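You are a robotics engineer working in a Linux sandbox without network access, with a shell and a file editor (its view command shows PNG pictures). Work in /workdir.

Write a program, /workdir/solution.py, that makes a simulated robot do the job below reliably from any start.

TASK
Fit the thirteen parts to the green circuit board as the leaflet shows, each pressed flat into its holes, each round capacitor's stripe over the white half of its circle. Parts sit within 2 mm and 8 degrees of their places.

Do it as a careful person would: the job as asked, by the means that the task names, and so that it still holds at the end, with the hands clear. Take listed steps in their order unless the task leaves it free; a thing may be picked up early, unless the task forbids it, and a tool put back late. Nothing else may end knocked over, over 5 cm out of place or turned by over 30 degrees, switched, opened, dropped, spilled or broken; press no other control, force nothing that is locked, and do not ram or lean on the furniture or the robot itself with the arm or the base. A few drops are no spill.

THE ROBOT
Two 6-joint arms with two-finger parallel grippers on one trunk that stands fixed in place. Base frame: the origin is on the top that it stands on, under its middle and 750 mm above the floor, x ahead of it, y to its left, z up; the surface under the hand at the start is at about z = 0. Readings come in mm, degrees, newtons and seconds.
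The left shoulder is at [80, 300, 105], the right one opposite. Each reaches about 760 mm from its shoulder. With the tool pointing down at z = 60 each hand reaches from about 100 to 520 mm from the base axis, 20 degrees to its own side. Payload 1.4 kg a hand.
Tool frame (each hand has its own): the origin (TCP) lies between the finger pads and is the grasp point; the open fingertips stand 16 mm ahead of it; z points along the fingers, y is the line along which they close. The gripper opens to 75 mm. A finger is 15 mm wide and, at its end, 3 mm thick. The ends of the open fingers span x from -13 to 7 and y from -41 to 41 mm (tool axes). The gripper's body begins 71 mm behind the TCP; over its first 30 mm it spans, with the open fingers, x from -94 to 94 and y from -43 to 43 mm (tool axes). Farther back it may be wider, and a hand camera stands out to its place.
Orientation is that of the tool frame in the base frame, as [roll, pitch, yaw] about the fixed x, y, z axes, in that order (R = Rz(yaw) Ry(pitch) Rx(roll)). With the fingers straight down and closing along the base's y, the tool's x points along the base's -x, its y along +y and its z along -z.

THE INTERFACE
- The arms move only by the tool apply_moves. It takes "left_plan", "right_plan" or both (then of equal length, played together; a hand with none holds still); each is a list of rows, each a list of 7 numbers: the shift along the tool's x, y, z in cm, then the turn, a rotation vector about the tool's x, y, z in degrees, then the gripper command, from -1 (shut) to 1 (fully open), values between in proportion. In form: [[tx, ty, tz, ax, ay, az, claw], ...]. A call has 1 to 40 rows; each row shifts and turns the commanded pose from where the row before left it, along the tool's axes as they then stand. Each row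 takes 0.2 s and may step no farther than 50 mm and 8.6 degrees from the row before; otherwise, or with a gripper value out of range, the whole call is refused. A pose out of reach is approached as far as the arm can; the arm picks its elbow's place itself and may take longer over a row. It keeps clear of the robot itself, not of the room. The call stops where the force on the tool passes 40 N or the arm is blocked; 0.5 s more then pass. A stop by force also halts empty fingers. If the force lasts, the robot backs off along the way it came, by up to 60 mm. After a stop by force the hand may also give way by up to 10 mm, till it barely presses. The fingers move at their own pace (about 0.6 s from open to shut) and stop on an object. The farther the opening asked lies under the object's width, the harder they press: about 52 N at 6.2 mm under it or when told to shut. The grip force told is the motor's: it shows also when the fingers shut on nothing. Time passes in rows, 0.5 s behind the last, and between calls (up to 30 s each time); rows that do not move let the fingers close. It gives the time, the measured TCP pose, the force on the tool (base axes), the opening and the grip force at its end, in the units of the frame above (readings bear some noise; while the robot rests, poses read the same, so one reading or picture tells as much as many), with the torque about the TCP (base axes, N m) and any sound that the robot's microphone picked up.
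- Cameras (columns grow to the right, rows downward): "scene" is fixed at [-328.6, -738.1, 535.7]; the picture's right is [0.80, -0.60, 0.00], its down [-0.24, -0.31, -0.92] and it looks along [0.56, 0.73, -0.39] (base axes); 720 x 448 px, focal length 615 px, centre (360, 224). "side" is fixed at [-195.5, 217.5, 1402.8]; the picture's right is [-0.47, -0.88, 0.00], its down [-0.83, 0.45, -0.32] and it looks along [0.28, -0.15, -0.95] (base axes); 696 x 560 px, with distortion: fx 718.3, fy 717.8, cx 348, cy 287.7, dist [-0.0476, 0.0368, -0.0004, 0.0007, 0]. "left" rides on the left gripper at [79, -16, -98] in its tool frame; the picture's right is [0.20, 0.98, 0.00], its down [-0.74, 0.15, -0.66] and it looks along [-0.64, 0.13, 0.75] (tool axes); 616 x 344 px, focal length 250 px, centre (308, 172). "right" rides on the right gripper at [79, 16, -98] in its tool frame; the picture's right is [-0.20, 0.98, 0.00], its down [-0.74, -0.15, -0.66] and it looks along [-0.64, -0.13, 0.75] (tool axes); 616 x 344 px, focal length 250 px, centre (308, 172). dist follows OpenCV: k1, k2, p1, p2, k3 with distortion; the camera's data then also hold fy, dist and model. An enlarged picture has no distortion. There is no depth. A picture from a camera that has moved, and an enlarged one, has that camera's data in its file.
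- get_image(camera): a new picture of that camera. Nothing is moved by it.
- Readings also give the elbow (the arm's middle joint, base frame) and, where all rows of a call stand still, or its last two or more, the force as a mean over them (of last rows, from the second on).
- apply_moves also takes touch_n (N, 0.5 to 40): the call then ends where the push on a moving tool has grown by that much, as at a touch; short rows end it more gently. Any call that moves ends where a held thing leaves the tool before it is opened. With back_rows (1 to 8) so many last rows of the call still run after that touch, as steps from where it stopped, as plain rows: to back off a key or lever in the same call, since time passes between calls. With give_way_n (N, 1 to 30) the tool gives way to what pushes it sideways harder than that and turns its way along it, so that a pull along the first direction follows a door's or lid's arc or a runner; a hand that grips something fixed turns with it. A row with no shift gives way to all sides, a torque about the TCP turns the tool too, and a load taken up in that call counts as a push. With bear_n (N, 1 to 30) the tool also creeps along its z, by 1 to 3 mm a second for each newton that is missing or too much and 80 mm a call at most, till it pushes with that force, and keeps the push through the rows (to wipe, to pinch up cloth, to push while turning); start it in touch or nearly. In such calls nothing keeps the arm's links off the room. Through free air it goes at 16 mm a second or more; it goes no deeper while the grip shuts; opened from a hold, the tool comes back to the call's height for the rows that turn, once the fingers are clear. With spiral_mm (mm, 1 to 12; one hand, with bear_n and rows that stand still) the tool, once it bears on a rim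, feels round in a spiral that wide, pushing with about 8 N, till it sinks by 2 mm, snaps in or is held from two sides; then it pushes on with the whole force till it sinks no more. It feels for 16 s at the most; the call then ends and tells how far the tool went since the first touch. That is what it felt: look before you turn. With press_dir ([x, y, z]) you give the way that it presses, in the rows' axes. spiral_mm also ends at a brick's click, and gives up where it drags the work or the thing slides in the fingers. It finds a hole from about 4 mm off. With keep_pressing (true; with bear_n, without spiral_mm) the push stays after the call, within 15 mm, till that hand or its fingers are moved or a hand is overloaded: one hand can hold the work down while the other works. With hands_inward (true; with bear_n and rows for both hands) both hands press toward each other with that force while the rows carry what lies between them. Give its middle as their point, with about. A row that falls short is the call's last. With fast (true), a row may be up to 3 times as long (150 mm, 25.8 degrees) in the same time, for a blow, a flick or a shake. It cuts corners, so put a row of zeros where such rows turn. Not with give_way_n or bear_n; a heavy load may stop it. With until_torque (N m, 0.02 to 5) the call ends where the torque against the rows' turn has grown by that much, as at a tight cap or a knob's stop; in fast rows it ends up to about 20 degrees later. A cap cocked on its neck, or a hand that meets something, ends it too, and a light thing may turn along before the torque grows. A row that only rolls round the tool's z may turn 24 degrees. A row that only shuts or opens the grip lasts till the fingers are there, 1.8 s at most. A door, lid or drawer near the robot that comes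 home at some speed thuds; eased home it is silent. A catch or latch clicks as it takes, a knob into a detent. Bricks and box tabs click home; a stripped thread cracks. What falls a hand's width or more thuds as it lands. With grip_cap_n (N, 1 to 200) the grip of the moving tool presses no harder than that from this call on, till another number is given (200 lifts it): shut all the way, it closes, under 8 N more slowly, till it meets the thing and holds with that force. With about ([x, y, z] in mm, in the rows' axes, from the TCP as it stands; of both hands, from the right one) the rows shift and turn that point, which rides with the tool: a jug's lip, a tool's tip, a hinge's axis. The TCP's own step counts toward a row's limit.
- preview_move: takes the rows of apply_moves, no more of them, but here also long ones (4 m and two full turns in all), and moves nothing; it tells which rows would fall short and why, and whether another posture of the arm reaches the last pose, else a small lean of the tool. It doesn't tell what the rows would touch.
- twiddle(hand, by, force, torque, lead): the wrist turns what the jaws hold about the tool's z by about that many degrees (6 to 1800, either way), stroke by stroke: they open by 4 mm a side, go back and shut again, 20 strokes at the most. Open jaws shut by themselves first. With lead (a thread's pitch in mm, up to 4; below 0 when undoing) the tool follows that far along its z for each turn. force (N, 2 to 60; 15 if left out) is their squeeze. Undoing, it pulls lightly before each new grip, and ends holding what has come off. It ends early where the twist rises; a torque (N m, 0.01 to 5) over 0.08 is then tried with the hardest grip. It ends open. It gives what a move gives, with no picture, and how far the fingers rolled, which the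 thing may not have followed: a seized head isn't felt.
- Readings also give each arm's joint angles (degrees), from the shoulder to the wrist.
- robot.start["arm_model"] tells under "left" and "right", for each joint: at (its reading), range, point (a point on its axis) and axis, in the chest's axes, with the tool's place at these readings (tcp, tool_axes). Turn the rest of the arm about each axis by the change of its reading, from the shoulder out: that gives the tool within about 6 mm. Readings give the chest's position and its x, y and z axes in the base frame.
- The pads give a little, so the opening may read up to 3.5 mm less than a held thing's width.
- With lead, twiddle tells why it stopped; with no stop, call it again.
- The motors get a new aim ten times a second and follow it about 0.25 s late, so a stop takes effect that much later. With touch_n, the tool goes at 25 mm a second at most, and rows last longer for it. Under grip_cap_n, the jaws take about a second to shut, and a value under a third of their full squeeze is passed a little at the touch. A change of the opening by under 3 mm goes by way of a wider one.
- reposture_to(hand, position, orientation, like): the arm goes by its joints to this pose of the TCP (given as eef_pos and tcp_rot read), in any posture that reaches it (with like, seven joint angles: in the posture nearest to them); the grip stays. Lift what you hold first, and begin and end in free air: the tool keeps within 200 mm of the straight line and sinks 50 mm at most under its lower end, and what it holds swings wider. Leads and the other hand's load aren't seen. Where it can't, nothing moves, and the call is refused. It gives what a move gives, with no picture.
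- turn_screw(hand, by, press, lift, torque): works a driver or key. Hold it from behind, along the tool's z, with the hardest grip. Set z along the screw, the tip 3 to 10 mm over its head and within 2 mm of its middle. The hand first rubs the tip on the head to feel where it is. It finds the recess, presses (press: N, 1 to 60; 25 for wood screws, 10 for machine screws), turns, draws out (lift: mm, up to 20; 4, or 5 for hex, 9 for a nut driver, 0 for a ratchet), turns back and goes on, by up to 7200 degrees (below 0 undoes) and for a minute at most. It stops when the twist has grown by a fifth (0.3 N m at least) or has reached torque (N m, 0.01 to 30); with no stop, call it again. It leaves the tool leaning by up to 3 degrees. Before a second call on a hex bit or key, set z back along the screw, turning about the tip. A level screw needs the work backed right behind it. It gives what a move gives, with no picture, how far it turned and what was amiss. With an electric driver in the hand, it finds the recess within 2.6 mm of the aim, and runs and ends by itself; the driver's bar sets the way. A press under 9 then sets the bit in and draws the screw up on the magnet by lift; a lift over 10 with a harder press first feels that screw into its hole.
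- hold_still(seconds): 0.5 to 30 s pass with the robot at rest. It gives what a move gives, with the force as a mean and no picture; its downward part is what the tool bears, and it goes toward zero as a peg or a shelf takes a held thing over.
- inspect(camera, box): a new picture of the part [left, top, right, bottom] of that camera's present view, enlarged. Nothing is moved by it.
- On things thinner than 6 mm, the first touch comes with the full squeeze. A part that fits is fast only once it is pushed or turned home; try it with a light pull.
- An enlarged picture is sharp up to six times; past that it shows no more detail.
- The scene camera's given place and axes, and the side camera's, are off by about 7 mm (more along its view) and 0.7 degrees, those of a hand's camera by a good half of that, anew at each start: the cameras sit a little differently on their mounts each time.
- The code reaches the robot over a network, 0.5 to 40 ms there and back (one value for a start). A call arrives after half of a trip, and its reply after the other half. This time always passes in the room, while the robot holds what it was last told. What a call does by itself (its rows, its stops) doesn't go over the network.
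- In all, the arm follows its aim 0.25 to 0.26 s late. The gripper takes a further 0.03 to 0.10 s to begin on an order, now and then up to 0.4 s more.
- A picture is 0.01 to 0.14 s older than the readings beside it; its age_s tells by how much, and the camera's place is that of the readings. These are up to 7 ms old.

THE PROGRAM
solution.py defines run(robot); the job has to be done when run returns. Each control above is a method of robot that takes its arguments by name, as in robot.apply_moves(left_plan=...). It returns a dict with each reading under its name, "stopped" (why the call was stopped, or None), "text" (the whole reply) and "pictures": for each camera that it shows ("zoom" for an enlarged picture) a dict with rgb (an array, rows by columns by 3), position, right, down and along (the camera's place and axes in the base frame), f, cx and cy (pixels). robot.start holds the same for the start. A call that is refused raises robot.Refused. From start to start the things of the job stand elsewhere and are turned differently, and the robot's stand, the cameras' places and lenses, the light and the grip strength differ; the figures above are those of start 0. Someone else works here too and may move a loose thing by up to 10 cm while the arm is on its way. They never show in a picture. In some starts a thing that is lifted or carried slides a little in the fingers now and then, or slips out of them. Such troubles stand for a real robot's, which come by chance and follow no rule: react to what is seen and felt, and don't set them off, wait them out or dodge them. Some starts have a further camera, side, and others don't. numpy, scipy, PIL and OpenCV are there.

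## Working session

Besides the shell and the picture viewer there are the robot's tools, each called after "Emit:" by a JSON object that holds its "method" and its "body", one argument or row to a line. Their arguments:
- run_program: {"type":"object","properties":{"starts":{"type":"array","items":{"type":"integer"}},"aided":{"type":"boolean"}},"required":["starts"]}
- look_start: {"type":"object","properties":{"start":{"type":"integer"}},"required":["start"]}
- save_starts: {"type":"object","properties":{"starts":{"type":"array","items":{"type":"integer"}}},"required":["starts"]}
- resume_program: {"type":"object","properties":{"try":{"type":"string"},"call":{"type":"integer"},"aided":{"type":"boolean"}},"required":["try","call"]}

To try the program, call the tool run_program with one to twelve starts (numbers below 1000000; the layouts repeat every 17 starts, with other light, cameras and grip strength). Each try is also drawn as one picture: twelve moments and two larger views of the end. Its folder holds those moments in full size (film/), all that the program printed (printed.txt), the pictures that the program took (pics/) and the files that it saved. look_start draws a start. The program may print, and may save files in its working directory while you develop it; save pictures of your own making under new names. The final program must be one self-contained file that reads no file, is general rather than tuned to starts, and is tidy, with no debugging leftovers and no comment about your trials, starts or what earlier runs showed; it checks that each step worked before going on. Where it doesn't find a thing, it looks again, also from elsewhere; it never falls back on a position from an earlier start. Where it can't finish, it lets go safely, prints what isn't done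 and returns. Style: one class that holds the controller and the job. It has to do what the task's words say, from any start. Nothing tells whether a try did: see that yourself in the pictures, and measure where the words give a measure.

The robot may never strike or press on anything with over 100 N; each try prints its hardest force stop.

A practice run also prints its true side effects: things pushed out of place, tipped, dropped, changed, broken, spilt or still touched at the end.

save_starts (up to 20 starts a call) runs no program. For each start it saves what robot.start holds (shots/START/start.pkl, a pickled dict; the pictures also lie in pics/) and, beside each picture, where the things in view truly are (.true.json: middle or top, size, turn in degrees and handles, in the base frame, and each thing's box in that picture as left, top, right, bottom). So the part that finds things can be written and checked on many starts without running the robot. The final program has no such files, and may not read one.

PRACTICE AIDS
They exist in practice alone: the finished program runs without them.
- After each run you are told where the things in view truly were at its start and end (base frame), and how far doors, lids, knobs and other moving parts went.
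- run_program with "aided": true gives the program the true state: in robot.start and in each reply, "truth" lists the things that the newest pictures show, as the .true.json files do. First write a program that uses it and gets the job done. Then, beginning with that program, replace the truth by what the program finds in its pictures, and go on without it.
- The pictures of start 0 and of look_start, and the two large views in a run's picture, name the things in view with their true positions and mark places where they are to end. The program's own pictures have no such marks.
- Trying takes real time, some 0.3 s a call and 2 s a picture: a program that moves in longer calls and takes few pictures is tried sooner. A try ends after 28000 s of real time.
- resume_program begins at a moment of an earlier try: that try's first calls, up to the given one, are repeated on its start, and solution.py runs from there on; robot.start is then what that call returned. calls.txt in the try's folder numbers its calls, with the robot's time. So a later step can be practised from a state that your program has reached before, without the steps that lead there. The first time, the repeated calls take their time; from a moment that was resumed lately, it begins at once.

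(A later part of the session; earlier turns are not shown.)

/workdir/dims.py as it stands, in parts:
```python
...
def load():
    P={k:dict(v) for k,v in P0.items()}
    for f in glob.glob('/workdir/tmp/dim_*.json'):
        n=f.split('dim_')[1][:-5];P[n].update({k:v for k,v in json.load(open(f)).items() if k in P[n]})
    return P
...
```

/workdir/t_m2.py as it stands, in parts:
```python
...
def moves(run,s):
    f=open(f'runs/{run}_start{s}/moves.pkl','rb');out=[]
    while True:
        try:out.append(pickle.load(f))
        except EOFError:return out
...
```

```bash
cd /workdir; sed -n 98,142p runs/034_start228/log.txt | cut -c1-190; ls runs/034_start228/film; python3 - <<'E'
import pickle,re
f=open('/workdir/runs/034_start228/moves.pkl','rb')
while True:
    try:d=pickle.load(f)
    except EOFError:break
    if 434<=d['n']<=452:
        t=d['text'];h=d['hand'];print(d['n'],h,*[l for l in t.split('\n') if l.startswith((h+'_eef',h+'_wrist','time','heard'))],(d['q']-d['commands'][-1]).round(1))
E
```

```text
[434 509s cpu 44] ========= varistor
[434 509s cpu 47] drag left cost -12.1 from [ 36. 164.   5.] step [ 78. -45.   0.] touch [ 27. 169.   5.] lean 7
       land [-0.89  0.23  0.09  0.17  0.08  0.15] room 1 F [0.9, -1.6, 1.4]
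    dragged to [113. 117.   5.]
[453 545s cpu 49] examine [113. 117.   5.] nothing 2
[453 545s cpu 49] survey [113.47 117.46   5.1 ]
[472 574s cpu 49] scanned 5
[480 585s cpu 51] examine [183. 195.   0.] nothing 2
[489 596s cpu 53] examine [ 318. -459.    0.] nothing 2
[497 606s cpu 54] examine [372. 435.   0.] nothing 2
[505 615s cpu 55] examine [ 354. -447.    0.] nothing 2
[513 625s cpu 56] examine [132. 402.   0.] nothing 2
[522 634s cpu 57] examine [ 174. -189.    0.] nothing 2
[522 634s cpu 57] surveyed, lacking ['varistor'] oddments 3
[522 634s cpu 57] survey None
[575 699s cpu 58] scanned 16
[582 706s cpu 61] examine [ 315. -456.    0.] nothing 2
[588 713s cpu 62] examine [ 345. -465.    0.] nothing 2
[594 718s cpu 63] examine [ 183. -297.    0.] nothing 2
[600 724s cpu 64] examine [ 183. -144.    0.] nothing 2
[608 733s cpu 65] examine [183. 195.   0.] nothing 2
[617 744s cpu 67] examine [ 336. -306.    0.] nothing 2
[623 750s cpu 68] examine [ 357. -303.    0.] nothing 2
[632 760s cpu 69] examine [366. 345.   0.] nothing 2
[640 768s cpu 71] examine [ 345. -465.    0.] nothing 2
[648 778s cpu 73] examine [186. 345.   0.] film capacitor [196. 341.   6.] up [-1.    0.   -0.03] sup 0.65 col 0.19 score 68 lead 17.5
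[654 786s cpu 74] examine [360. 192.   0.] nothing 2
[662 797s cpu 76] examine [ 363. -147.    0.] nothing 2
[669 805s cpu 77] examine [ 312. -447.    0.] nothing 2
[675 812s cpu 78] examine [ 183. -297.    0.] nothing 2
[681 818s cpu 80] examine [ 183. -144.    0.] nothing 2
[689 832s cpu 81] examine [183. 195.   0.] nothing 2
[697 842s cpu 82] examine [ 336. -306.    0.] nothing 2
[703 850s cpu 83] examine [ 357. -303.    0.] nothing 2
[713 859s cpu 85] examine [366. 345.   0.] nothing 2
[721 868s cpu 86] examine [ 348. -522.    0.] nothing 2
[727 874s cpu 88] examine [ 345. -465.    0.] nothing 2
[735 884s cpu 90] examine [186. 345.   0.] film capacitor [195. 340.   6.] up [ 1.   -0.03 -0.01] sup 0.61 col 0.20 score 55 lead 21.0
[741 892s cpu 91] examine [360. 192.   0.] nothing 2
[749 902s cpu 92] examine [ 363. -147.    0.] nothing 2
[755 908s cpu 94] examine [ 312. -447.    0.] nothing 2
[764 918s cpu 95] examine [384. 621.   0.] nothing 2
[773 928s cpu 97] examine [ 303. -465.    0.] nothing 2
[773 928s cpu 97] surveyed, lacking ['varistor'] oddments 2
[773 928s cpu 97] survey None
00_0s.png
01_81s.png
02_225s.png
03_439s.png
04_842s.png
05_1160s.png
06_1762s.png
07_2411s.png
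08_2968s.png
09_3464s.png
10_4262s.png
11_4857s.png
436 left time_s: 522.7 left_eef_pos: [1.6, 166.9, 41.1] left_wrist_force: [-0.3, 0.3, 1.1] [ 0.5 -0.6 -0.8  0.8 -0.5  1. ]
437 left time_s: 523.8 left_eef_pos: [1.3, 165.7, 41.7] left_wrist_force: [1.7, -0.2, -0.4] [-0.2  0.1  0.1 -0.5 -0.9 -0.5]
438 left time_s: 525.3 left_eef_pos: [1.5, 164.4, 24.8] left_wrist_force: [0.9, -1.6, 1.4] [-0.4 -0.1 -1.1  0.7 -1.1 -0.9]
439 left time_s: 527.2 left_eef_pos: [18.0, 156.0, 25.0] left_wrist_force: [-2.7, -0.8, 1.3] [ 0.5  0.8 -0.9  0.6 -0.3  1. ]
440 left time_s: 529.1 left_eef_pos: [34.4, 147.1, 25.0] left_wrist_force: [-2.9, -1.7, 1.1] [ 0.2  0.5 -0.8  0.7  0.   0.5]
441 left time_s: 530.9 left_eef_pos: [50.8, 138.9, 25.6] left_wrist_force: [-1.5, 0.0, -0.4] [0.1 0.3 0.  0.9 0.5 0.4]
442 left time_s: 532.6 left_eef_pos: [65.1, 132.5, 23.6] left_wrist_force: [-0.2, 3.1, -0.9] [ 0.3 -0.3  0.9  0.7  0.6  0.6]
443 left time_s: 534.5 left_eef_pos: [80.9, 121.9, 25.3] left_wrist_force: [0.4, 2.4, -2.2] [ 0.2  0.1  0.9  0.7 -0.   0.6]
444 left time_s: 536.2 left_eef_pos: [95.1, 114.2, 25.3] left_wrist_force: [-1.0, 2.3, -1.4] [ 0.3 -0.2  1.   0.8  0.6  0.6]
445 left time_s: 537.3 left_eef_pos: [91.2, 116.4, 29.9] left_wrist_force: [0.5, 0.3, -1.0] [-0.5  0.7  1.  -0.7 -0.3 -1. ]
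446 left time_s: 539.2 left_eef_pos: [92.3, 116.9, 69.6] left_wrist_force: [-1.7, 0.1, -2.3] [ 0.2  0.9  1.  -0.7 -0.1  0.6]
449 left time_s: 541.1 left_eef_pos: [94.8, 130.3, 102.5] left_wrist_force: [-1.0, 2.4, -2.4] [ 0.4 -0.7  1.5 -1.2  0.8  0.9]
452 left time_s: 545.3 left_eef_pos: [75.7, 90.3, 84.7] left_wrist_force: [-0.1, -0.5, 2.1] [ 0.2 -0.4 -0.9  0.9  0.7 -1.2]
```

View /workdir/runs/034_start228/film.png

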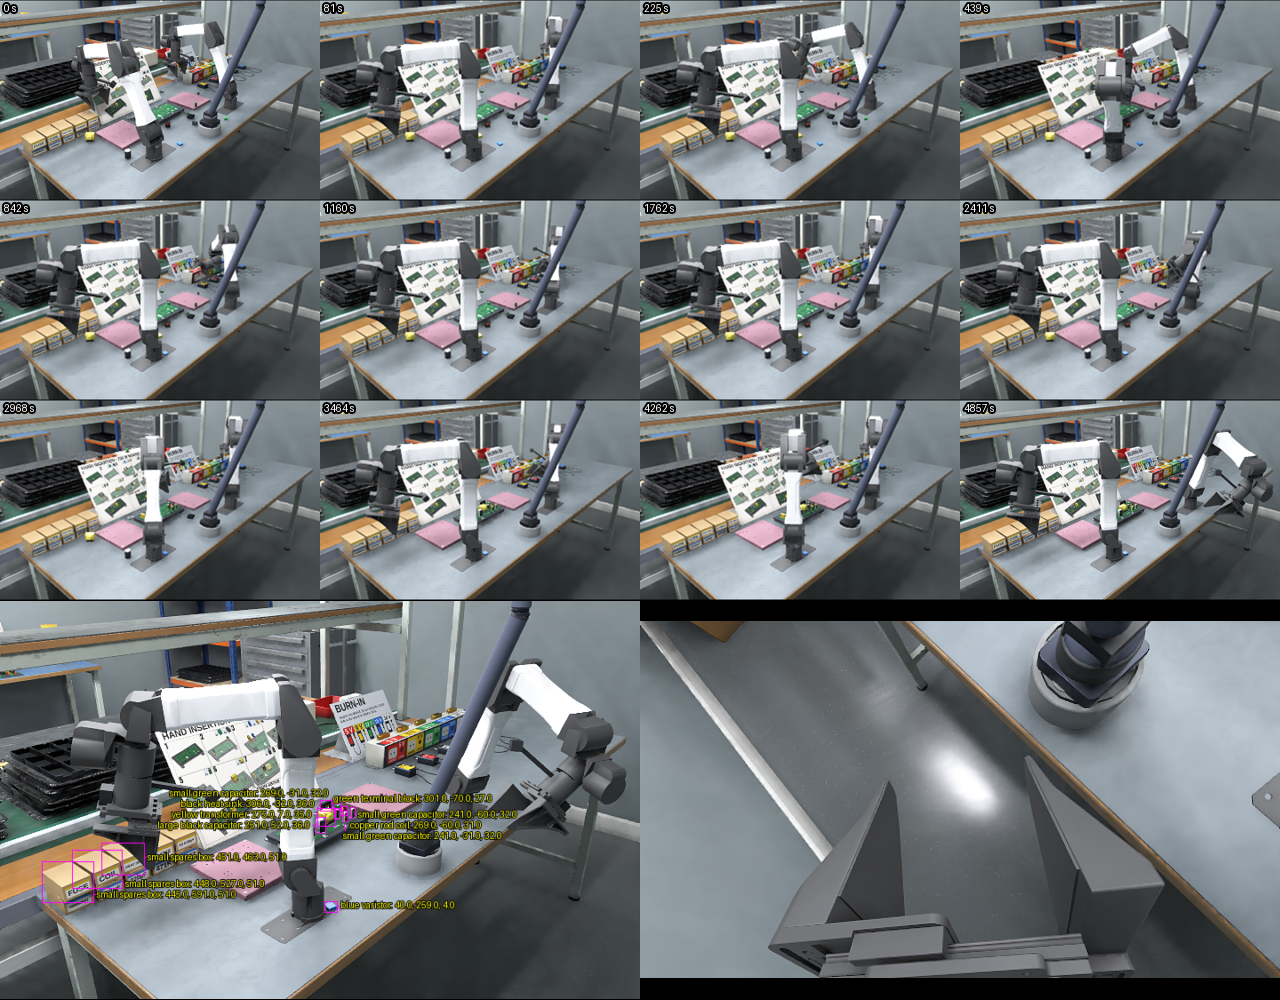

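```bash
cd /workdir && ls && wc -l src/*.py && cat build.py && cat opt.json
```

```text
__pycache__
ba0.py
brd0.py
build.py
dev.py
devcal.py
dims.py
ed.py
fing.py
fing2.py
fr.py
ho.py
hyst.py
kfit.py
kfit2.py
kin.py
log.txt
mont.py
moves.pkl
opt.json
optdim.py
pics
por.py
prep8.py
rig.py
runs
sh_log.py
shots
solution.py
src
src_bak_0515
src_bak_0900
src_bak_1140
src_bak_run027
src_bak_run029
src_bak_run034
start0
t_ac.py
t_ac2.py
t_area.py
t_bo.py
t_board.py
t_body.py
t_body2.py
t_body3.py
t_body4.py
t_body5.py
t_bx.py
t_c4.py
t_c9.py
t_cal.py
t_cal10.py
t_cal11.py
t_cal2.py
t_cal3.py
t_cal4.py
t_cal5.py
t_cal6.py
t_cal7.py
t_cal8.py
t_cal9.py
t_ck.py
t_dg.py
t_dk.py
t_dk2.py
t_dr.py
t_e2.py
t_e3.py
t_ex.py
t_fit.py
t_fr.py
t_fr2.py
t_fr3.py
t_fr4.py
t_g1.py
t_g2.py
t_g3.py
t_g4.py
t_g5.py
t_gap.py
t_hd.py
t_hd2.py
t_id.py
t_ins.py
t_ins1.py
t_ins2.py
t_lf0.py
t_lf1.py
t_lo.py
t_m2.py
t_m3.py
t_mem.py
t_mv.py
t_ol.py
t_pl2.py
t_pl3.py
t_plan.py
t_prof.py
t_q.py
t_ro.py
t_ro2.py
t_ro3.py
t_ro4.py
t_sil.py
t_sn.py
t_st.py
t_stat.py
t_sum.py
t_sum2.py
t_sv.py
t_sv2.py
t_sv3.py
t_sv4.py
t_sv5.py
t_sv6.py
t_sv7.py
t_v.py
t_w.py
t_x1.py
t_x2.py
tmp
truth.py
v
views.py
vis0.py
x_cal.py
x_dev.py
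x_dock.py
x_ins.py
x_prev.py
x_prev2.py
x_pull.py
x_stair.py
x_stiff.py
   191 src/a_geom.py
   104 src/b_shapes.py
   141 src/c_parts.py
   161 src/d_fit.py
   266 src/e_search.py
   109 src/f_board.py
   144 src/g_space.py
    72 src/h_errors.py
   119 src/i_grasps.py
   128 src/j_bench.py
   383 src/m_control.py
    53 src/n_calibrate.py
   158 src/o_survey.py
   224 src/p_plan.py
   483 src/q_handle.py
   159 src/r_job.py
  2895 total
import glob,sys
s=''.join(open(f).read() for f in sorted(glob.glob('/workdir/src/[a-z]_*.py')))
for f in sys.argv[1:]: s+='\n\n'+open(f).read()
open('/workdir/solution.py','w').write(s);compile(s,'solution.py','exec');print(s.count('\n'),'lines')
{"troubles":16,"step_limit":1200,"limit":4500}
```

```bash
cd /workdir && cat src/r_job.py && cat src/o_survey.py
```

```text
    # ------------------------------------------------------------ the job

    def take(self, part):
        """Pick a loose part up, or shove it to where that is easier."""
        plan = self.plan_pick(part, part.pose)
        on_board = covered(self.fixtures[2], part.pose[:3, 3])
        shove = None if on_board or (plan and plan.cost < HOPELESS) else self.plan_drag(part)
        if shove and (not plan or plan.cost > HOPELESS + 3 * (shove.cost + 1)):
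            self.drag(part, shove)
        elif plan:
            self.pick(part, plan)
        else:
            self.margin_cut = min(self.margin_cut + 2, 8)
            raise Missing(f"no hand can take the {part.kind.name}")

    def bring(self, hand, part):
        """Take a held part one step on toward its place."""
        grasp = inv(part.grip)[None]
        direct = self.slot_costs(hand, part, grasp).min() + hold_cost(part.kind, grasp)[0].clip(0, 5)
        handover = self.plan_handover(hand, part, grasp, np.zeros(1)) if direct > 4 and part.handovers < 2 else None
        if part.strikes > 3:
            self.put_down(hand, part)
        elif handover and handover.cost + 2 * part.handovers < direct:
            self.hand_over(hand, part, handover)
        elif not np.isfinite(direct):
            self.put_down(hand, part)
        elif not part.shown and (part.kind.round or part.strikes >= 1):
            self.present(hand, part)
        else:
            self.insert(hand, part)

    def find_again(self, part):
        self.forget(part)
        spot = carry(part.pose, [part.kind.centre])[0]
        fit = self.examine(spot, [part.kind], 8.0)
        if fit:
            self.take_in(fit)
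        else:
            self.survey(spot)
            self.comb_board(spot, 90)

    def advance(self, part):
        hand = self.holder(part)
        if hand:
            self.bring(hand, part)
        elif part.fitted and part.sure:
            self.tamp(part)
        elif part.fitted:
            self.verify(part)
        elif part.hemmed:
            part.hemmed = False
            self.survey(carry(part.pose, [part.kind.centre])[0])
        elif part.sure:
            self.take(part)
        else:
            self.find_again(part)

    def recover(self):
        """After a step went wrong: see what the hands still hold, and get them clear."""
        self.failures += self.goals
        for hand in sorted(HANDS, key=lambda hand: bool(self.held[hand])):
            with suppress(Trouble):
                self.check_hold(hand)
            with suppress(Trouble):
                if not self.held[hand] and distance(self.tool(hand), self.tool(OTHER[hand])) < 60:
                    self.glide(hand, self.tool(hand) @ shift(0, 0, -35))
                elif self.height(hand, self.true_joints(hand)) < CRUISE - 10:
                    self.rise(hand, 40)

    def occupant(self, slot):
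        return next((part for part in self.parts if part.fitted and distance(part.slot, slot) < 1), None)

    def is_done(self, slot):
        part = self.occupant(slot)
        return bool(part) and part.sure and part.fast

    def fit_step(self, name, slot):
        """Fit one part of a kind to a place and see that it sits there; False if that fails again and again."""
        self.failures, self.margin_cut, patience = [], 0.0, 60.0
        while patience > 0:
            if self.is_done(slot):
                return True
            self.goals, part = [], self.occupant(slot)
            loose = (part for part in self.parts if part.kind.name == name and not part.fitted)
            part = part or min(loose, key=lambda part: (not self.holder(part), distance(part.pose, self.board @ slot)), default=None)
            patience -= 1 if part else 15
            try:
                if part:
                    part.slot = slot
                    self.advance(part)
                else:
                    self.survey()
                    if patience < 40:
                        self.comb_board(self.board[:3, 3], np.inf)
            except Trouble as trouble:
                self.report(trouble)
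                if part and self.holder(part):
                    part.strikes += 0.4 if isinstance(trouble, NoWay) else 1
                elif part and isinstance(trouble, Missing):
                    part.sure = False
                elif part and isinstance(trouble, (Blocked, Stopped)):
                    part.hemmed = not part.fitted
                self.recover()
        return False

    def report(self, trouble):
        print(f"{self.reply['time_s']:.0f} s: {trouble}")

    def persist(self, action, *arguments):
        """Do something, with up to two more tries; False if none works."""
        for _ in range(3):
            self.goals = []
            try:
                action(*arguments)
                return True
            except Trouble as trouble:
                self.report(trouble)
                self.recover()
        return False

    def prepare(self):
        self.find_board()
        for hand in HANDS:
            self.calibrate(hand)
            self.white[hand] = grey_tint(self.look(hand).rgb)
        self.fixtures = fixture_blocks(self.board)

    def empty_hands(self):
        for hand in HANDS:
            if self.held[hand]:
                self.put_down(hand, self.held[hand])

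    def go_over(self, steps):
        """See to it that each of some places has its part, fast and seen to sit well; False if there was nothing to do."""
        todo = [(name, slot) for name, slot in steps if not self.is_done(slot)]
        for name, slot in todo:
            self.fit_step(name, slot)
            self.persist(self.empty_hands)
        return bool(todo)

    def work(self):
        steps = [(name, shift(u, v, 0)) for name, u, v in STEPS]
        if self.persist(self.withdraw) and self.persist(self.prepare):
            for step in steps:
                self.go_over([earlier for earlier in steps if self.occupant(earlier[1])] + [step])
            for part in self.parts:
                part.sure = False
            for _ in range(4):
                if not self.go_over(steps):
                    break
        for hand in HANDS:
            self.persist(self.rest, hand)
        undone = [name for name, slot in steps if not self.occupant(slot)]
        print("Not fitted: " + ", ".join(undone) if undone else "All parts are fitted.")


def run(robot):
    BoardFitter(robot).work()

    # ------------------------------------------------------------ finding the parts

    def scan(self, spots, count):
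        """Whole pictures from above that between them show each of some spots from several places."""
        for hand in HANDS:
            self.rest(hand)
        hands, postures, eyes, worth = [], [], [], []
        for hand in (hand for hand in HANDS if not self.held[hand]):
            self.width[hand] = OPEN
            q, places = (np.concatenate(a) for a in zip(*(self.viewpoints(hand, [spot], 230, 380, (60, 90), 300)
                                                          for spot in self.rng.choice(spots, 40))))
            rays = spots - places[:, None]
            steep = ramp(-unit(rays)[..., 2], 0.6, 0.9) * ramp(np.linalg.norm(rays, axis=-1), 600, 350)
            if self.leaflet:
                lines = spots[:, None] - rays[:, :, None] * np.array([[0.05], [0.15], [0.3], [0.5]])
                steep *= gaps(as_balls(lines), self.walls, 1.0) > 0
            hands += [hand] * len(q)
            postures += list(q)
            eyes += list(places)
            worth += list(steep * self.shown(hand, self.tool_at(hand, q), spots, 6))
        need, fresh, chosen, views = np.ones(len(spots)), np.ones(len(eyes)), [], []
        for _ in range(min(count, len(eyes))):
            k = np.argmax(fresh * (worth @ need))
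            need *= 1 - 0.6 * worth[k]
            fresh *= ramp(np.linalg.norm(eyes - eyes[k], axis=1), 10, 130)
            chosen.append(k)
        for hand in HANDS:
            for _ in self.tour(hand, [postures[k] for k in chosen if hands[k] == hand]):
                views.append(self.look(hand))
        return views

    def two_views(self, spot, span, hands=HANDS):
        """Close views of a spot from two sides, by the hand that gets there best."""
        for near, far in ((140, 230), (200, 340), (280, 480)):
            for hand in sorted(hands, key=lambda hand: (abs(spot[1] - SIDE[hand] * BASE_Y) - 120 * self.is_out(hand))):
                if self.held[hand]:
                    continue
                self.rest(OTHER[hand])
                self.width[hand] = OPEN
                q, eyes = self.viewpoints(hand, corners(16, 16, 10) + spot, near, far, (42, 85), 5000)
                outlooks, views = unit(eyes - spot), []
                cost = -4 * self.unblocked(spot, eyes) - 1.5 * outlooks[:, 2]
                for _ in range(4 if len(q) > 10 else 0):
                    k = np.argmin(cost + np.abs(q - self.true_joints(hand)).max(1) / 80)
                    apart = np.degrees(np.arccos(np.clip(outlooks @ outlooks[k], -1, 1)))
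                    try:
                        self.travel(hand, q[k])
                    except NoWay:
                        cost += 3 * ramp(apart, 25, 10)
                        continue
                    views.append(self.look(hand, spot, span))
                    views[-1].doubt = 0.8
                    if len(views) == 2:
                        return views
                    cost += 5 * ramp(apart, 45, 0)
        return []

    def unblocked(self, spot, eyes):
        """The share of the sight lines to a spot's surroundings that no obstacle crosses, for each eye."""
        ends = corners(9, 9, 0.0)[::2] + spot
        lines = ends[:, None] + unit(eyes[:, None] - ends)[:, :, None] * np.array([8, 16, 25, 36, 50, 75, 110.0])[:, None]
        blocks = [b for b in self.blocks() if gaps(as_balls(spot[None]), [b]) > 1]
        return (gaps(as_balls(lines), blocks, 5.0) > 0).mean(1)

    def screen(self, view, without=None, fixtures=False):
        """A view with the parts, and maybe the fixtures, that may hide things in it."""
        screens = [block_screen(b, 2.5) for b in self.fixtures[:3] if fixtures]
        for part in self.parts:
            pixel, depth = project(view, carry(part.pose, [part.kind.model.middle])[0])
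            if part is not without and part.block and in_picture(view, pixel, -1.3 * part.kind.model.radius * view.f / max(depth, 40)):
                screens.append((part.pose, part.kind.model.body))
        return screened(view, screens)

    def examine(self, spot, kinds, doubt=6.0):
        """Look closely at a spot; the best fit of one of some kinds of part there, or None."""
        floor = floor_heights(self.fixtures, spot)
        centre = np.r_[spot[:2], floor + 10]
        half = max(kind.model.radius for kind in kinds) + 2.5 * doubt
        views = [self.screen(view, fixtures=True) for view in self.two_views(centre, 2 * half)]
        if not views:
            return None
        maps = [cue_maps(view, centre, half) for view in views]
        trials = [(*rough_poses(kind, maps, centre, floor, self.rng, doubt, 4000), kind) for kind in kinds]
        fits = []
        for poses, _, kind in sorted(trials, key=lambda trial: -trial[1][0])[:3]:
            fit = find_pose(kind, views, maps, poses)
            if fit and fit.score > max([15] + [0.5 * other.score for other in fits]):
                fit = improve(kind, fit, views, maps, self.rng)
                fit.kind, fit.quality = kind, fit.support + 0.2 * fit.colour
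                fits.append(fit)
        return best_fit(fit for fit in fits if fit.support > 0.44 and fit.quality > 0.52 and fit.score > 55)

    def lacking(self, quality=0.0):
        """The kinds of which not all parts are found, by fits of some quality."""
        found = [part.kind.name for part in self.parts if part.quality > quality]
        return [kind for name, kind in self.kinds.items() if found.count(name) < [step[0] for step in STEPS].count(name)]

    def take_in(self, fit):
        """Note a part that was found. Of too many of one kind, the loose one that fits worst is dropped."""
        part = Record(kind=fit.kind, quality=fit.quality, slot=None, grip=None, fitted=False, fast=False, sure=True, hemmed=False)
        self.lay(part, fit.pose)
        self.oddments = [b for b in self.oddments if not covered(b, fit.pose[:3, 3], 10)]
        wanted = any(kind is fit.kind for kind in self.lacking())
        self.parts.append(part)
        if not wanted:
            self.forget(min((p for p in self.loose() if p.kind is fit.kind), key=lambda p: p.quality))

    def loose(self):
        return [part for part in self.parts if not part.fitted and not self.holder(part)]

    def forget(self, part):
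        self.parts = [other for other in self.parts if other is not part]

    def survey(self, around=None):
        """Look for the parts that are lacking, all over the bench or round a place."""
        cells = bench_cells(self.board)
        spots = cells[15:190:13, 40:-35:13].reshape(-1, 3)
        if around is not None:
            spots = spots[np.argsort(np.linalg.norm(spots - around, axis=1))[:50]]
        views = self.scan(spots, 16 if around is None else 5)
        if not self.leaflet:
            self.leaflet = find_leaflet(views, self.board, self.rng)
            self.walls = [self.leaflet, *back_blocks(self.board)]
        chart = chart_bench(views, cells, self.fixtures + self.fixed[1:], self.walls)
        for part in self.loose():
            if chart.odd[footprint(part.kind, part.pose, cells, 0)].mean() < 0.25:
                self.forget(part)
        tries = np.zeros(chart.odd.shape)
        place = self.board[:3, 3] if around is None else around
        unlikely = ramp(np.linalg.norm(cells - place, axis=-1), *((470, 520) if around is None else (110, 200)))
        for _ in range(32 if around is None else 6):
            for part in self.loose():
                chart.small &= ~footprint(part.kind, part.pose, cells, 6)
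            depth = blob_depths(chart)
            merit = np.minimum(depth, 8) + 0.15 * depth - 6 * unlikely - 3 * tries
            merit[(depth < 5) | (cells[..., 0] > 515)] = -np.inf
            near = 1 - np.linalg.norm(cells - self.tool(max(HANDS, key=self.is_out))[:3, 3], axis=-1) / 120
            k = np.unravel_index(np.argmax(merit + near * (merit > 8)), merit.shape)
            if merit[k] < (2 if self.lacking() else 7) or not self.lacking(0.68):
                break
            fit = self.examine(cells[k], self.kinds.values())
            if fit:
                self.take_in(fit)
            tries += np.linalg.norm(cells - cells[k], axis=-1) < (9 if fit else 12 + depth[k])
        unknown = [b for b in blob_blocks(chart) if not any(covered(b, part.pose[:3, 3]) for part in self.parts)]
        radius = np.inf if around is None else 110
        self.oddments = [b for b in self.oddments if distance(b.pose, shift(place)) > radius]
        self.oddments += [b for b in unknown if distance(b.pose, shift(place)) <= radius]

    def comb_board(self, around, radius):
        """Look for lacking parts on the board and its holder, where the map of the bench tells nothing."""
        spots = carry(self.board, [(u, v, 0) for u in np.linspace(-100, 100, 6) for v in (-40, 0, 40)])
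        apart = np.linalg.norm((spots - around)[:, :2], axis=1)
        for spot in spots[np.argsort(apart)[:(apart < radius).sum()]]:
            fit = self.lacking() and self.examine(spot, self.lacking(), 12.0)
            if fit:
                self.take_in(fit)
```

```bash
cd /workdir && cat src/q_handle.py | head -250
```

```text
    # ------------------------------------------------------------ watching a part

    def view_of(self, hand, part, P, margin=12.0):
        model = part.kind.model
        return self.look(hand, carry(P, [model.middle])[0], 2 * (model.radius + margin))

    def regard(self, hand, part, P, covariance, search):
        """A part's pose as a hand's camera shows it, some mm at most from where it should be."""
        view = self.screen(self.view_of(hand, part, P, 8 + search), part, fixtures=True)
        fit = follow_part(part.kind, view, P, covariance, search)
        if not convincing(fit):
            raise Missing(f"the {part.kind.name} is not where it was")
        return fit.pose

    def regard_held(self, hand, part, depth=0.2, view=None):
        """Find how a part lies in the fingers. Its distance from the camera is known to a depth already."""
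        kind = part.kind
        view = view or self.view_of(hand, part, self.tool(hand) @ part.grip)
        P = view.tool @ squared(kind, part.grip)
        ray = unit(carry(P, [kind.model.middle])[0] - view.camera[:3, 3])
        fits = []
        for loose in (1.0, 3.5):
            covariance = doubts(view.tool, np.full(3, 2.0 * loose), (1.5, 5 * loose, 1.5))
            covariance[:3, :3] += (depth ** 2 - 4) * loose ** 2 * np.outer(ray, ray)
            covariance[3:, 3:] += 50 * kind.round * np.outer(P[:3, 2], P[:3, 2])
            fits.append(follow_part(kind, view, P, covariance, 3 * loose))
            if convincing(fits[0], 0.62):
                break
        fit = best_fit(fits)
        if not convincing(fit):
            raise Trouble(f"the {kind.name} doesn't show in the {hand} hand")
        found = fit.pose @ unrolled(kind, fit.pose, P) if part.shown else fit.pose
        part.grip = inv(view.tool) @ found
        return found

    def register(self, view, hiding=(), slid=np.zeros(3)):
        """Set a close view right by the board's print, and with it its arm's pose until that travels on.

        The print may also seem to have slid by some vector.
        """
        seen, fits = screened(self.screen(view), hiding), []
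        seen.doubt = 1e-3
        guesses = [self.board] + [shift(slid) @ self.board] * bool(slid.any())
        for stages, guess in product((WIDE, FAR + WIDE), guesses):
            prior = belief(guess, doubts(guess, (2.5, 2.5, 2.5), (0.3, 0.3, 0.4)))
            fits += filter(None, [refine(self.rimmed_model, guess, [seen], stages + FINE, prior)])
            if fits and fits[-1].support > 0.6:
                break
        fit = max(fits, key=lambda fit: fit.support, default=None)
        if not fit or fit.support < 0.45 or np.linalg.eigvalsh(np.linalg.inv(fit.spread)[:2, :2])[0] < 60:
            raise Trouble("the board's print doesn't show")
        self.arm[view.hand].foot, view.tool, view.camera = self.board @ inv(fit.pose) @ np.array([view.foot, view.tool, view.camera])
        view.doubt = 0.12
        view.screens = [self.fingers(view.hand, view.tool), *view.screens[1:]]
        return fit

    def regard_site(self, hand, part, site, pushing=False):
        """See a held part and the board at once, with the other hand's camera too if that watches: the part's pose and the eye's."""
        model, foot, former = part.kind.model, self.arm[hand].foot, part.grip
        view = self.look(hand, carry(self.tool(hand) @ part.grip, [[0, 0, 4]])[0], 95)
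        P = self.regard_held(hand, part, view=self.screen(view))
        self.register(view, [(P, model.body)], (P - site.seat)[:3, 3] * (pushing, pushing, 0))
        site.crossed = False
        with suppress(Trouble):
            if site.watched:
                self.regard_across(part, view, former)
                site.crossed = True
        if pushing:
            self.arm[hand].foot = foot
        return view.tool @ part.grip, view.camera

    def regard_across(self, part, own, former):
        """Settle how a part lies in the fingers, by a registered view of its own hand's and one of the other hand's."""
        kind, P = part.kind, own.tool @ part.grip
        middle = carry(P, [kind.model.middle])[0]
        side = self.look(OTHER[own.hand], middle - 8 * UP, 105)
        self.register(side, [(P, kind.model.body)])
        views = [self.screen(own), self.screen(side)]
        ray = unit(middle - own.camera[:3, 3])
        covariance = doubts(own.tool, (0.8, 0.8, 0.8), (1.5, 4, 1.5))
        covariance[:3, :3] += 9 * np.outer(ray, ray)
        covariance[3:, 3:] += 25 * kind.round * np.outer(P[:3, 2], P[:3, 2])
        first = follow_part(kind, views[1], P, covariance, 5)
        starts = (first.pose if first else P, FINE[:1]), (own.tool @ former, FINE[:1]), (own.tool @ former, WIDE[1:])
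        maps = [cue_maps(view, middle, kind.model.radius + 8) for view in views]
        fit = best_fit(polish(kind.model, T, views, maps, stages + FINE, belief(P, covariance), np.zeros((2, 2))) for T, stages in starts)
        if not (first and convincing(fit, 0.47)):
            raise Trouble(f"the {kind.name} doesn't show from the side")
        part.grip = inv(own.tool) @ fit.pose @ unrolled(kind, fit.pose, P)

    def lookouts(self, hand, part, seat, count=70):
        """Postures from which the other hand's camera tells best how far from this hand's camera a part at its seat is."""
        other, model, T = OTHER[hand], part.kind.model, seat @ inv(part.grip)
        middle = carry(seat, [model.middle])[0]
        ray = unit(middle - (T @ self.arm[hand].mount)[:3, 3])
        self.width[other] = OPEN
        q, eyes = self.viewpoints(other, corners(25, 25, 10) + middle, 150, 620, (24, 75), 60000, 28.0)
        near = ramp(np.linalg.norm(eyes - middle, axis=1), 800, 230)
        chosen = np.argsort(-near * np.linalg.norm(np.cross(unit(eyes - middle), ray), axis=1) * self.rng.uniform(0.5, 1, len(q)))[:count]
        view = Record(balls=self.shadow(hand, self.solve(hand, T)[0]))
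        view.screens = [self.fingers(hand, T)] + [(p.pose, p.kind.model.body) for p in self.parts if p.fitted]
        lines = carry(self.board, self.print_model.edges[::4, :3])
        lines, worth = lines[np.linalg.norm(lines - middle, axis=1) < 80], []
        for eye in eyes[chosen]:
            view.camera = shift(eye)
            points, along, weight = seen_edges(model, carry(inv(seat), [eye])[0])
            points = carry(seat, points)
            telling = weight * (unit(np.cross(along @ seat[:3, :3].T, points - eye)) @ ray) ** 2 @ unscreened(view, points)
            worth.append(np.tanh(telling / 30) * np.tanh(unscreened(view, lines).sum() * unit(eye - middle)[2] / 50))
        return q[chosen], unit(eyes[chosen] - middle), near[chosen] * worth

    def post_watcher(self, hand, part, site):
        """Bring the other hand's camera to where it shows a held part over its seat, if that can be done."""
        q, outlooks, worth = self.lookouts(hand, part, site.seat)
        for _ in range(min(4, len(q))):
            k = np.argmax(worth)
            worth *= 1 - 0.7 * ramp(outlooks @ outlooks[k], 0.93, 0.99)
            with suppress(NoWay):
                self.travel(OTHER[hand], q[k])
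                site.watched = True
                self.regard_site(hand, part, site)
                if site.crossed:
                    return

    def view_pins(self, hand, part, P, earlier):
        """A view of a held part's pins by the other hand's camera: from in line with them if that can be had, and from a new side."""
        other = OTHER[hand]
        self.width[other] = OPEN
        q, eyes = self.viewpoints(other, carry(P, part.kind.tips), 150, 260, (30, 62), 24000, axes=P[:3, :3] @ TOOL_DOWN)
        outlooks = unit(carry(inv(P), eyes))
        cost = np.linalg.norm(eyes - P[:3, 3], axis=1) + np.abs(q - self.true_joints(other)).max(1)
        cost += 400 * part.kind.round * (ramp(np.abs(outlooks[:, 1]), 0.1, 0.9) + ramp(outlooks[:, 2], -0.68, -0.1))
        for view in earlier:
            cost += 120 * ramp(outlooks @ unit(carry(inv(P), [view.camera[:3, 3]])[0]), 0.96, 0.99)
        for k in np.argsort(cost)[:12:4]:
            with suppress(NoWay):
                self.travel(other, q[k])
                return self.view_of(other, part, P, 18)
        raise NoWay(f"the {other} camera can't get at the {part.kind.name}")

    def present(self, hand, part):
        """Show a held part's pins to the other hand's camera, to learn how it is turned."""
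        kind, other = part.kind, OTHER[hand]
        self.rest(other)
        T, q = self.middle_stances(hand)
        P = T @ part.grip
        away = (P[:, :3, 2] * unit((BASE_X + 60, SIDE[other] * BASE_Y, 330) - P[:, :3, 3])).sum(1)
        k = np.argmin(4 * away + np.abs(q - self.true_joints(hand)).max(1) / 100 + np.abs(P[:, 2, 3] - 150) / 150 + self.ill_fame(hand, T))
        self.goals.append((hand, T[k]))
        self.travel(hand, q[k])
        views = [self.view_of(hand, part, self.tool(hand) @ part.grip)]
        P = self.regard_held(hand, part, view=views[0])
        views.append(self.view_pins(hand, part, P, []))
        views[1].doubt = 2.5
        maps = [cue_maps(view, carry(P, [kind.model.middle])[0], kind.model.radius + 10) for view in views]
        fit = find_pose(kind, views, maps, [P])
        if fit and kind.round:
            fit = settle_roll(kind, fit, views, maps)
        if not convincing(fit):
            raise Trouble(f"the {kind.name} doesn't show to the {other} camera")
        found = fit.pose @ turn(0, 0, self.finer_roll(hand, part, fit.pose, views[1:]) if kind.round else 0)
        part.grip = part.grip @ shift(kind.centre) @ pose((inv(P) @ found)[:3, :3]) @ shift(-kind.centre)
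        part.shown = True

    def finer_roll(self, hand, part, P, views):
        """How far a round part that is held up is rolled from the pose P, by its pins in some views and as many more as it takes."""
        rolls, weights = np.array([(0.0, 0.16 if part.kind.striped else 0.04), pin_roll(part.kind, views[0], P)]).T
        with suppress(NoWay):
            while weights.sum() < 0.9 and len(views) < 4:
                views = views + [self.view_pins(hand, part, P @ turn(0, 0, np.average(rolls, weights=weights)), views)]
                rolls, weights = np.c_[(rolls, weights), pin_roll(part.kind, views[-1], P)]
        return np.average(rolls, weights=weights)

    # ------------------------------------------------------------ taking and letting go

    def lay(self, part, P):
        part.pose, part.block = P, part_block(part.kind, P)

    def holder(self, part):
        return next((hand for hand in HANDS if self.held[hand] is part), None)

    def is_between_fingers(self, hand, kind, grip):
        return abs(self.opening(hand) + 1.2 - grasp_width(kind, inv(grip))) < 3.6

    def check_hold(self, hand):
        """Note where a part has left the fingers, if it has."""
        part = self.held[hand]
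        if part and not self.is_between_fingers(hand, part.kind, part.grip):
            self.held[hand] = None
            if not self.holder(part):
                self.lay(part, self.tool(hand) @ part.grip)
                part.sure = False
            self.set_fingers(hand, self.width[hand] + 6)
            raise Trouble(f"the {part.kind.name} has left the {hand} fingers")

    def grasp(self, hand, part, P):
        """Shut the fingers on a part that is at P."""
        grip, width = squared(part.kind, inv(self.tool(hand)) @ P), self.width[hand]
        try:
            self.set_fingers(hand, 0.0)
            if not self.is_between_fingers(hand, part.kind, grip):
                raise Missing(f"the {hand} fingers missed the {part.kind.name}")
        except Trouble:
            self.set_fingers(hand, width)
            raise
        self.held[hand], self.width[hand] = part, self.opening(hand)
        part.grip, part.block, part.shown, part.strikes = grip, None, False, 0

    def let_go(self, hand, extra):
        """Stop pushing, and open the fingers by so much more than the held part's width."""
        self.relax(hand)
        self.held[hand] = None
        self.set_fingers(hand, self.width[hand] + 1.2 + extra)

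    def rise(self, hand, height):
        """Go straight up, or as much that way as the arm can."""
        T = self.tool(hand)
        inward = unit(((BASE_X, SIDE[hand] * BASE_Y, 0) - T[:3, 3]) * (1, 1, 0))
        goals = pose(None, [share * height * (UP + slant * inward) for slant in (0, 0.3, -0.3, 0.8) for share in (1, 0.7)]) @ T
        self.glide(hand, goals[np.argmax(np.minimum(self.solve(hand, goals)[1], 0))], 9.0)

    def pick(self, part, plan):
        hand, kind = plan.hand, part.kind
        self.rest(OTHER[hand])
        T = part.pose @ plan.grasp
        widths = np.minimum(plan.opening + np.array([0, 5, 10]), OPEN)
        self.width[hand] = roomiest(widths, skin_gaps(np.array([T] * 3), widths, self.blocks(part)))
        back = self.lift_for(hand, T)
        self.approach(hand, self.hover_for(hand, T, back), T)
        covariance = doubts(np.eye(4), (3, 3, 1), (2, 2, 4))
        covariance[3:, 3:] += 100 * kind.round * np.outer(part.pose[:3, 2], part.pose[:3, 2])
        P = self.regard(hand, part, part.pose, covariance, 8)
        T = P @ unrolled(kind, P, part.pose) @ plan.grasp
        self.lay(part, P)
        self.dock(hand, self.hover_for(hand, T, back), T, (2.0, 1.3, 1.2))
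        self.grasp(hand, part, P)
        part.handovers = 0
        with suppress(Stopped):
            self.rise(hand, 30)
        if not self.work_loose(hand, T):
            self.let_go(hand, 7)
            self.lay(part, P)
            self.goals = []
            raise Missing(f"the {kind.name} is stuck")
        self.regard_held(hand, part, 1.2)

    def work_loose(self, hand, T):
        """Whether a part that was grasped at T has come away. One that is stuck in the foam creeps out under a steady pull."""
        def is_free():
```

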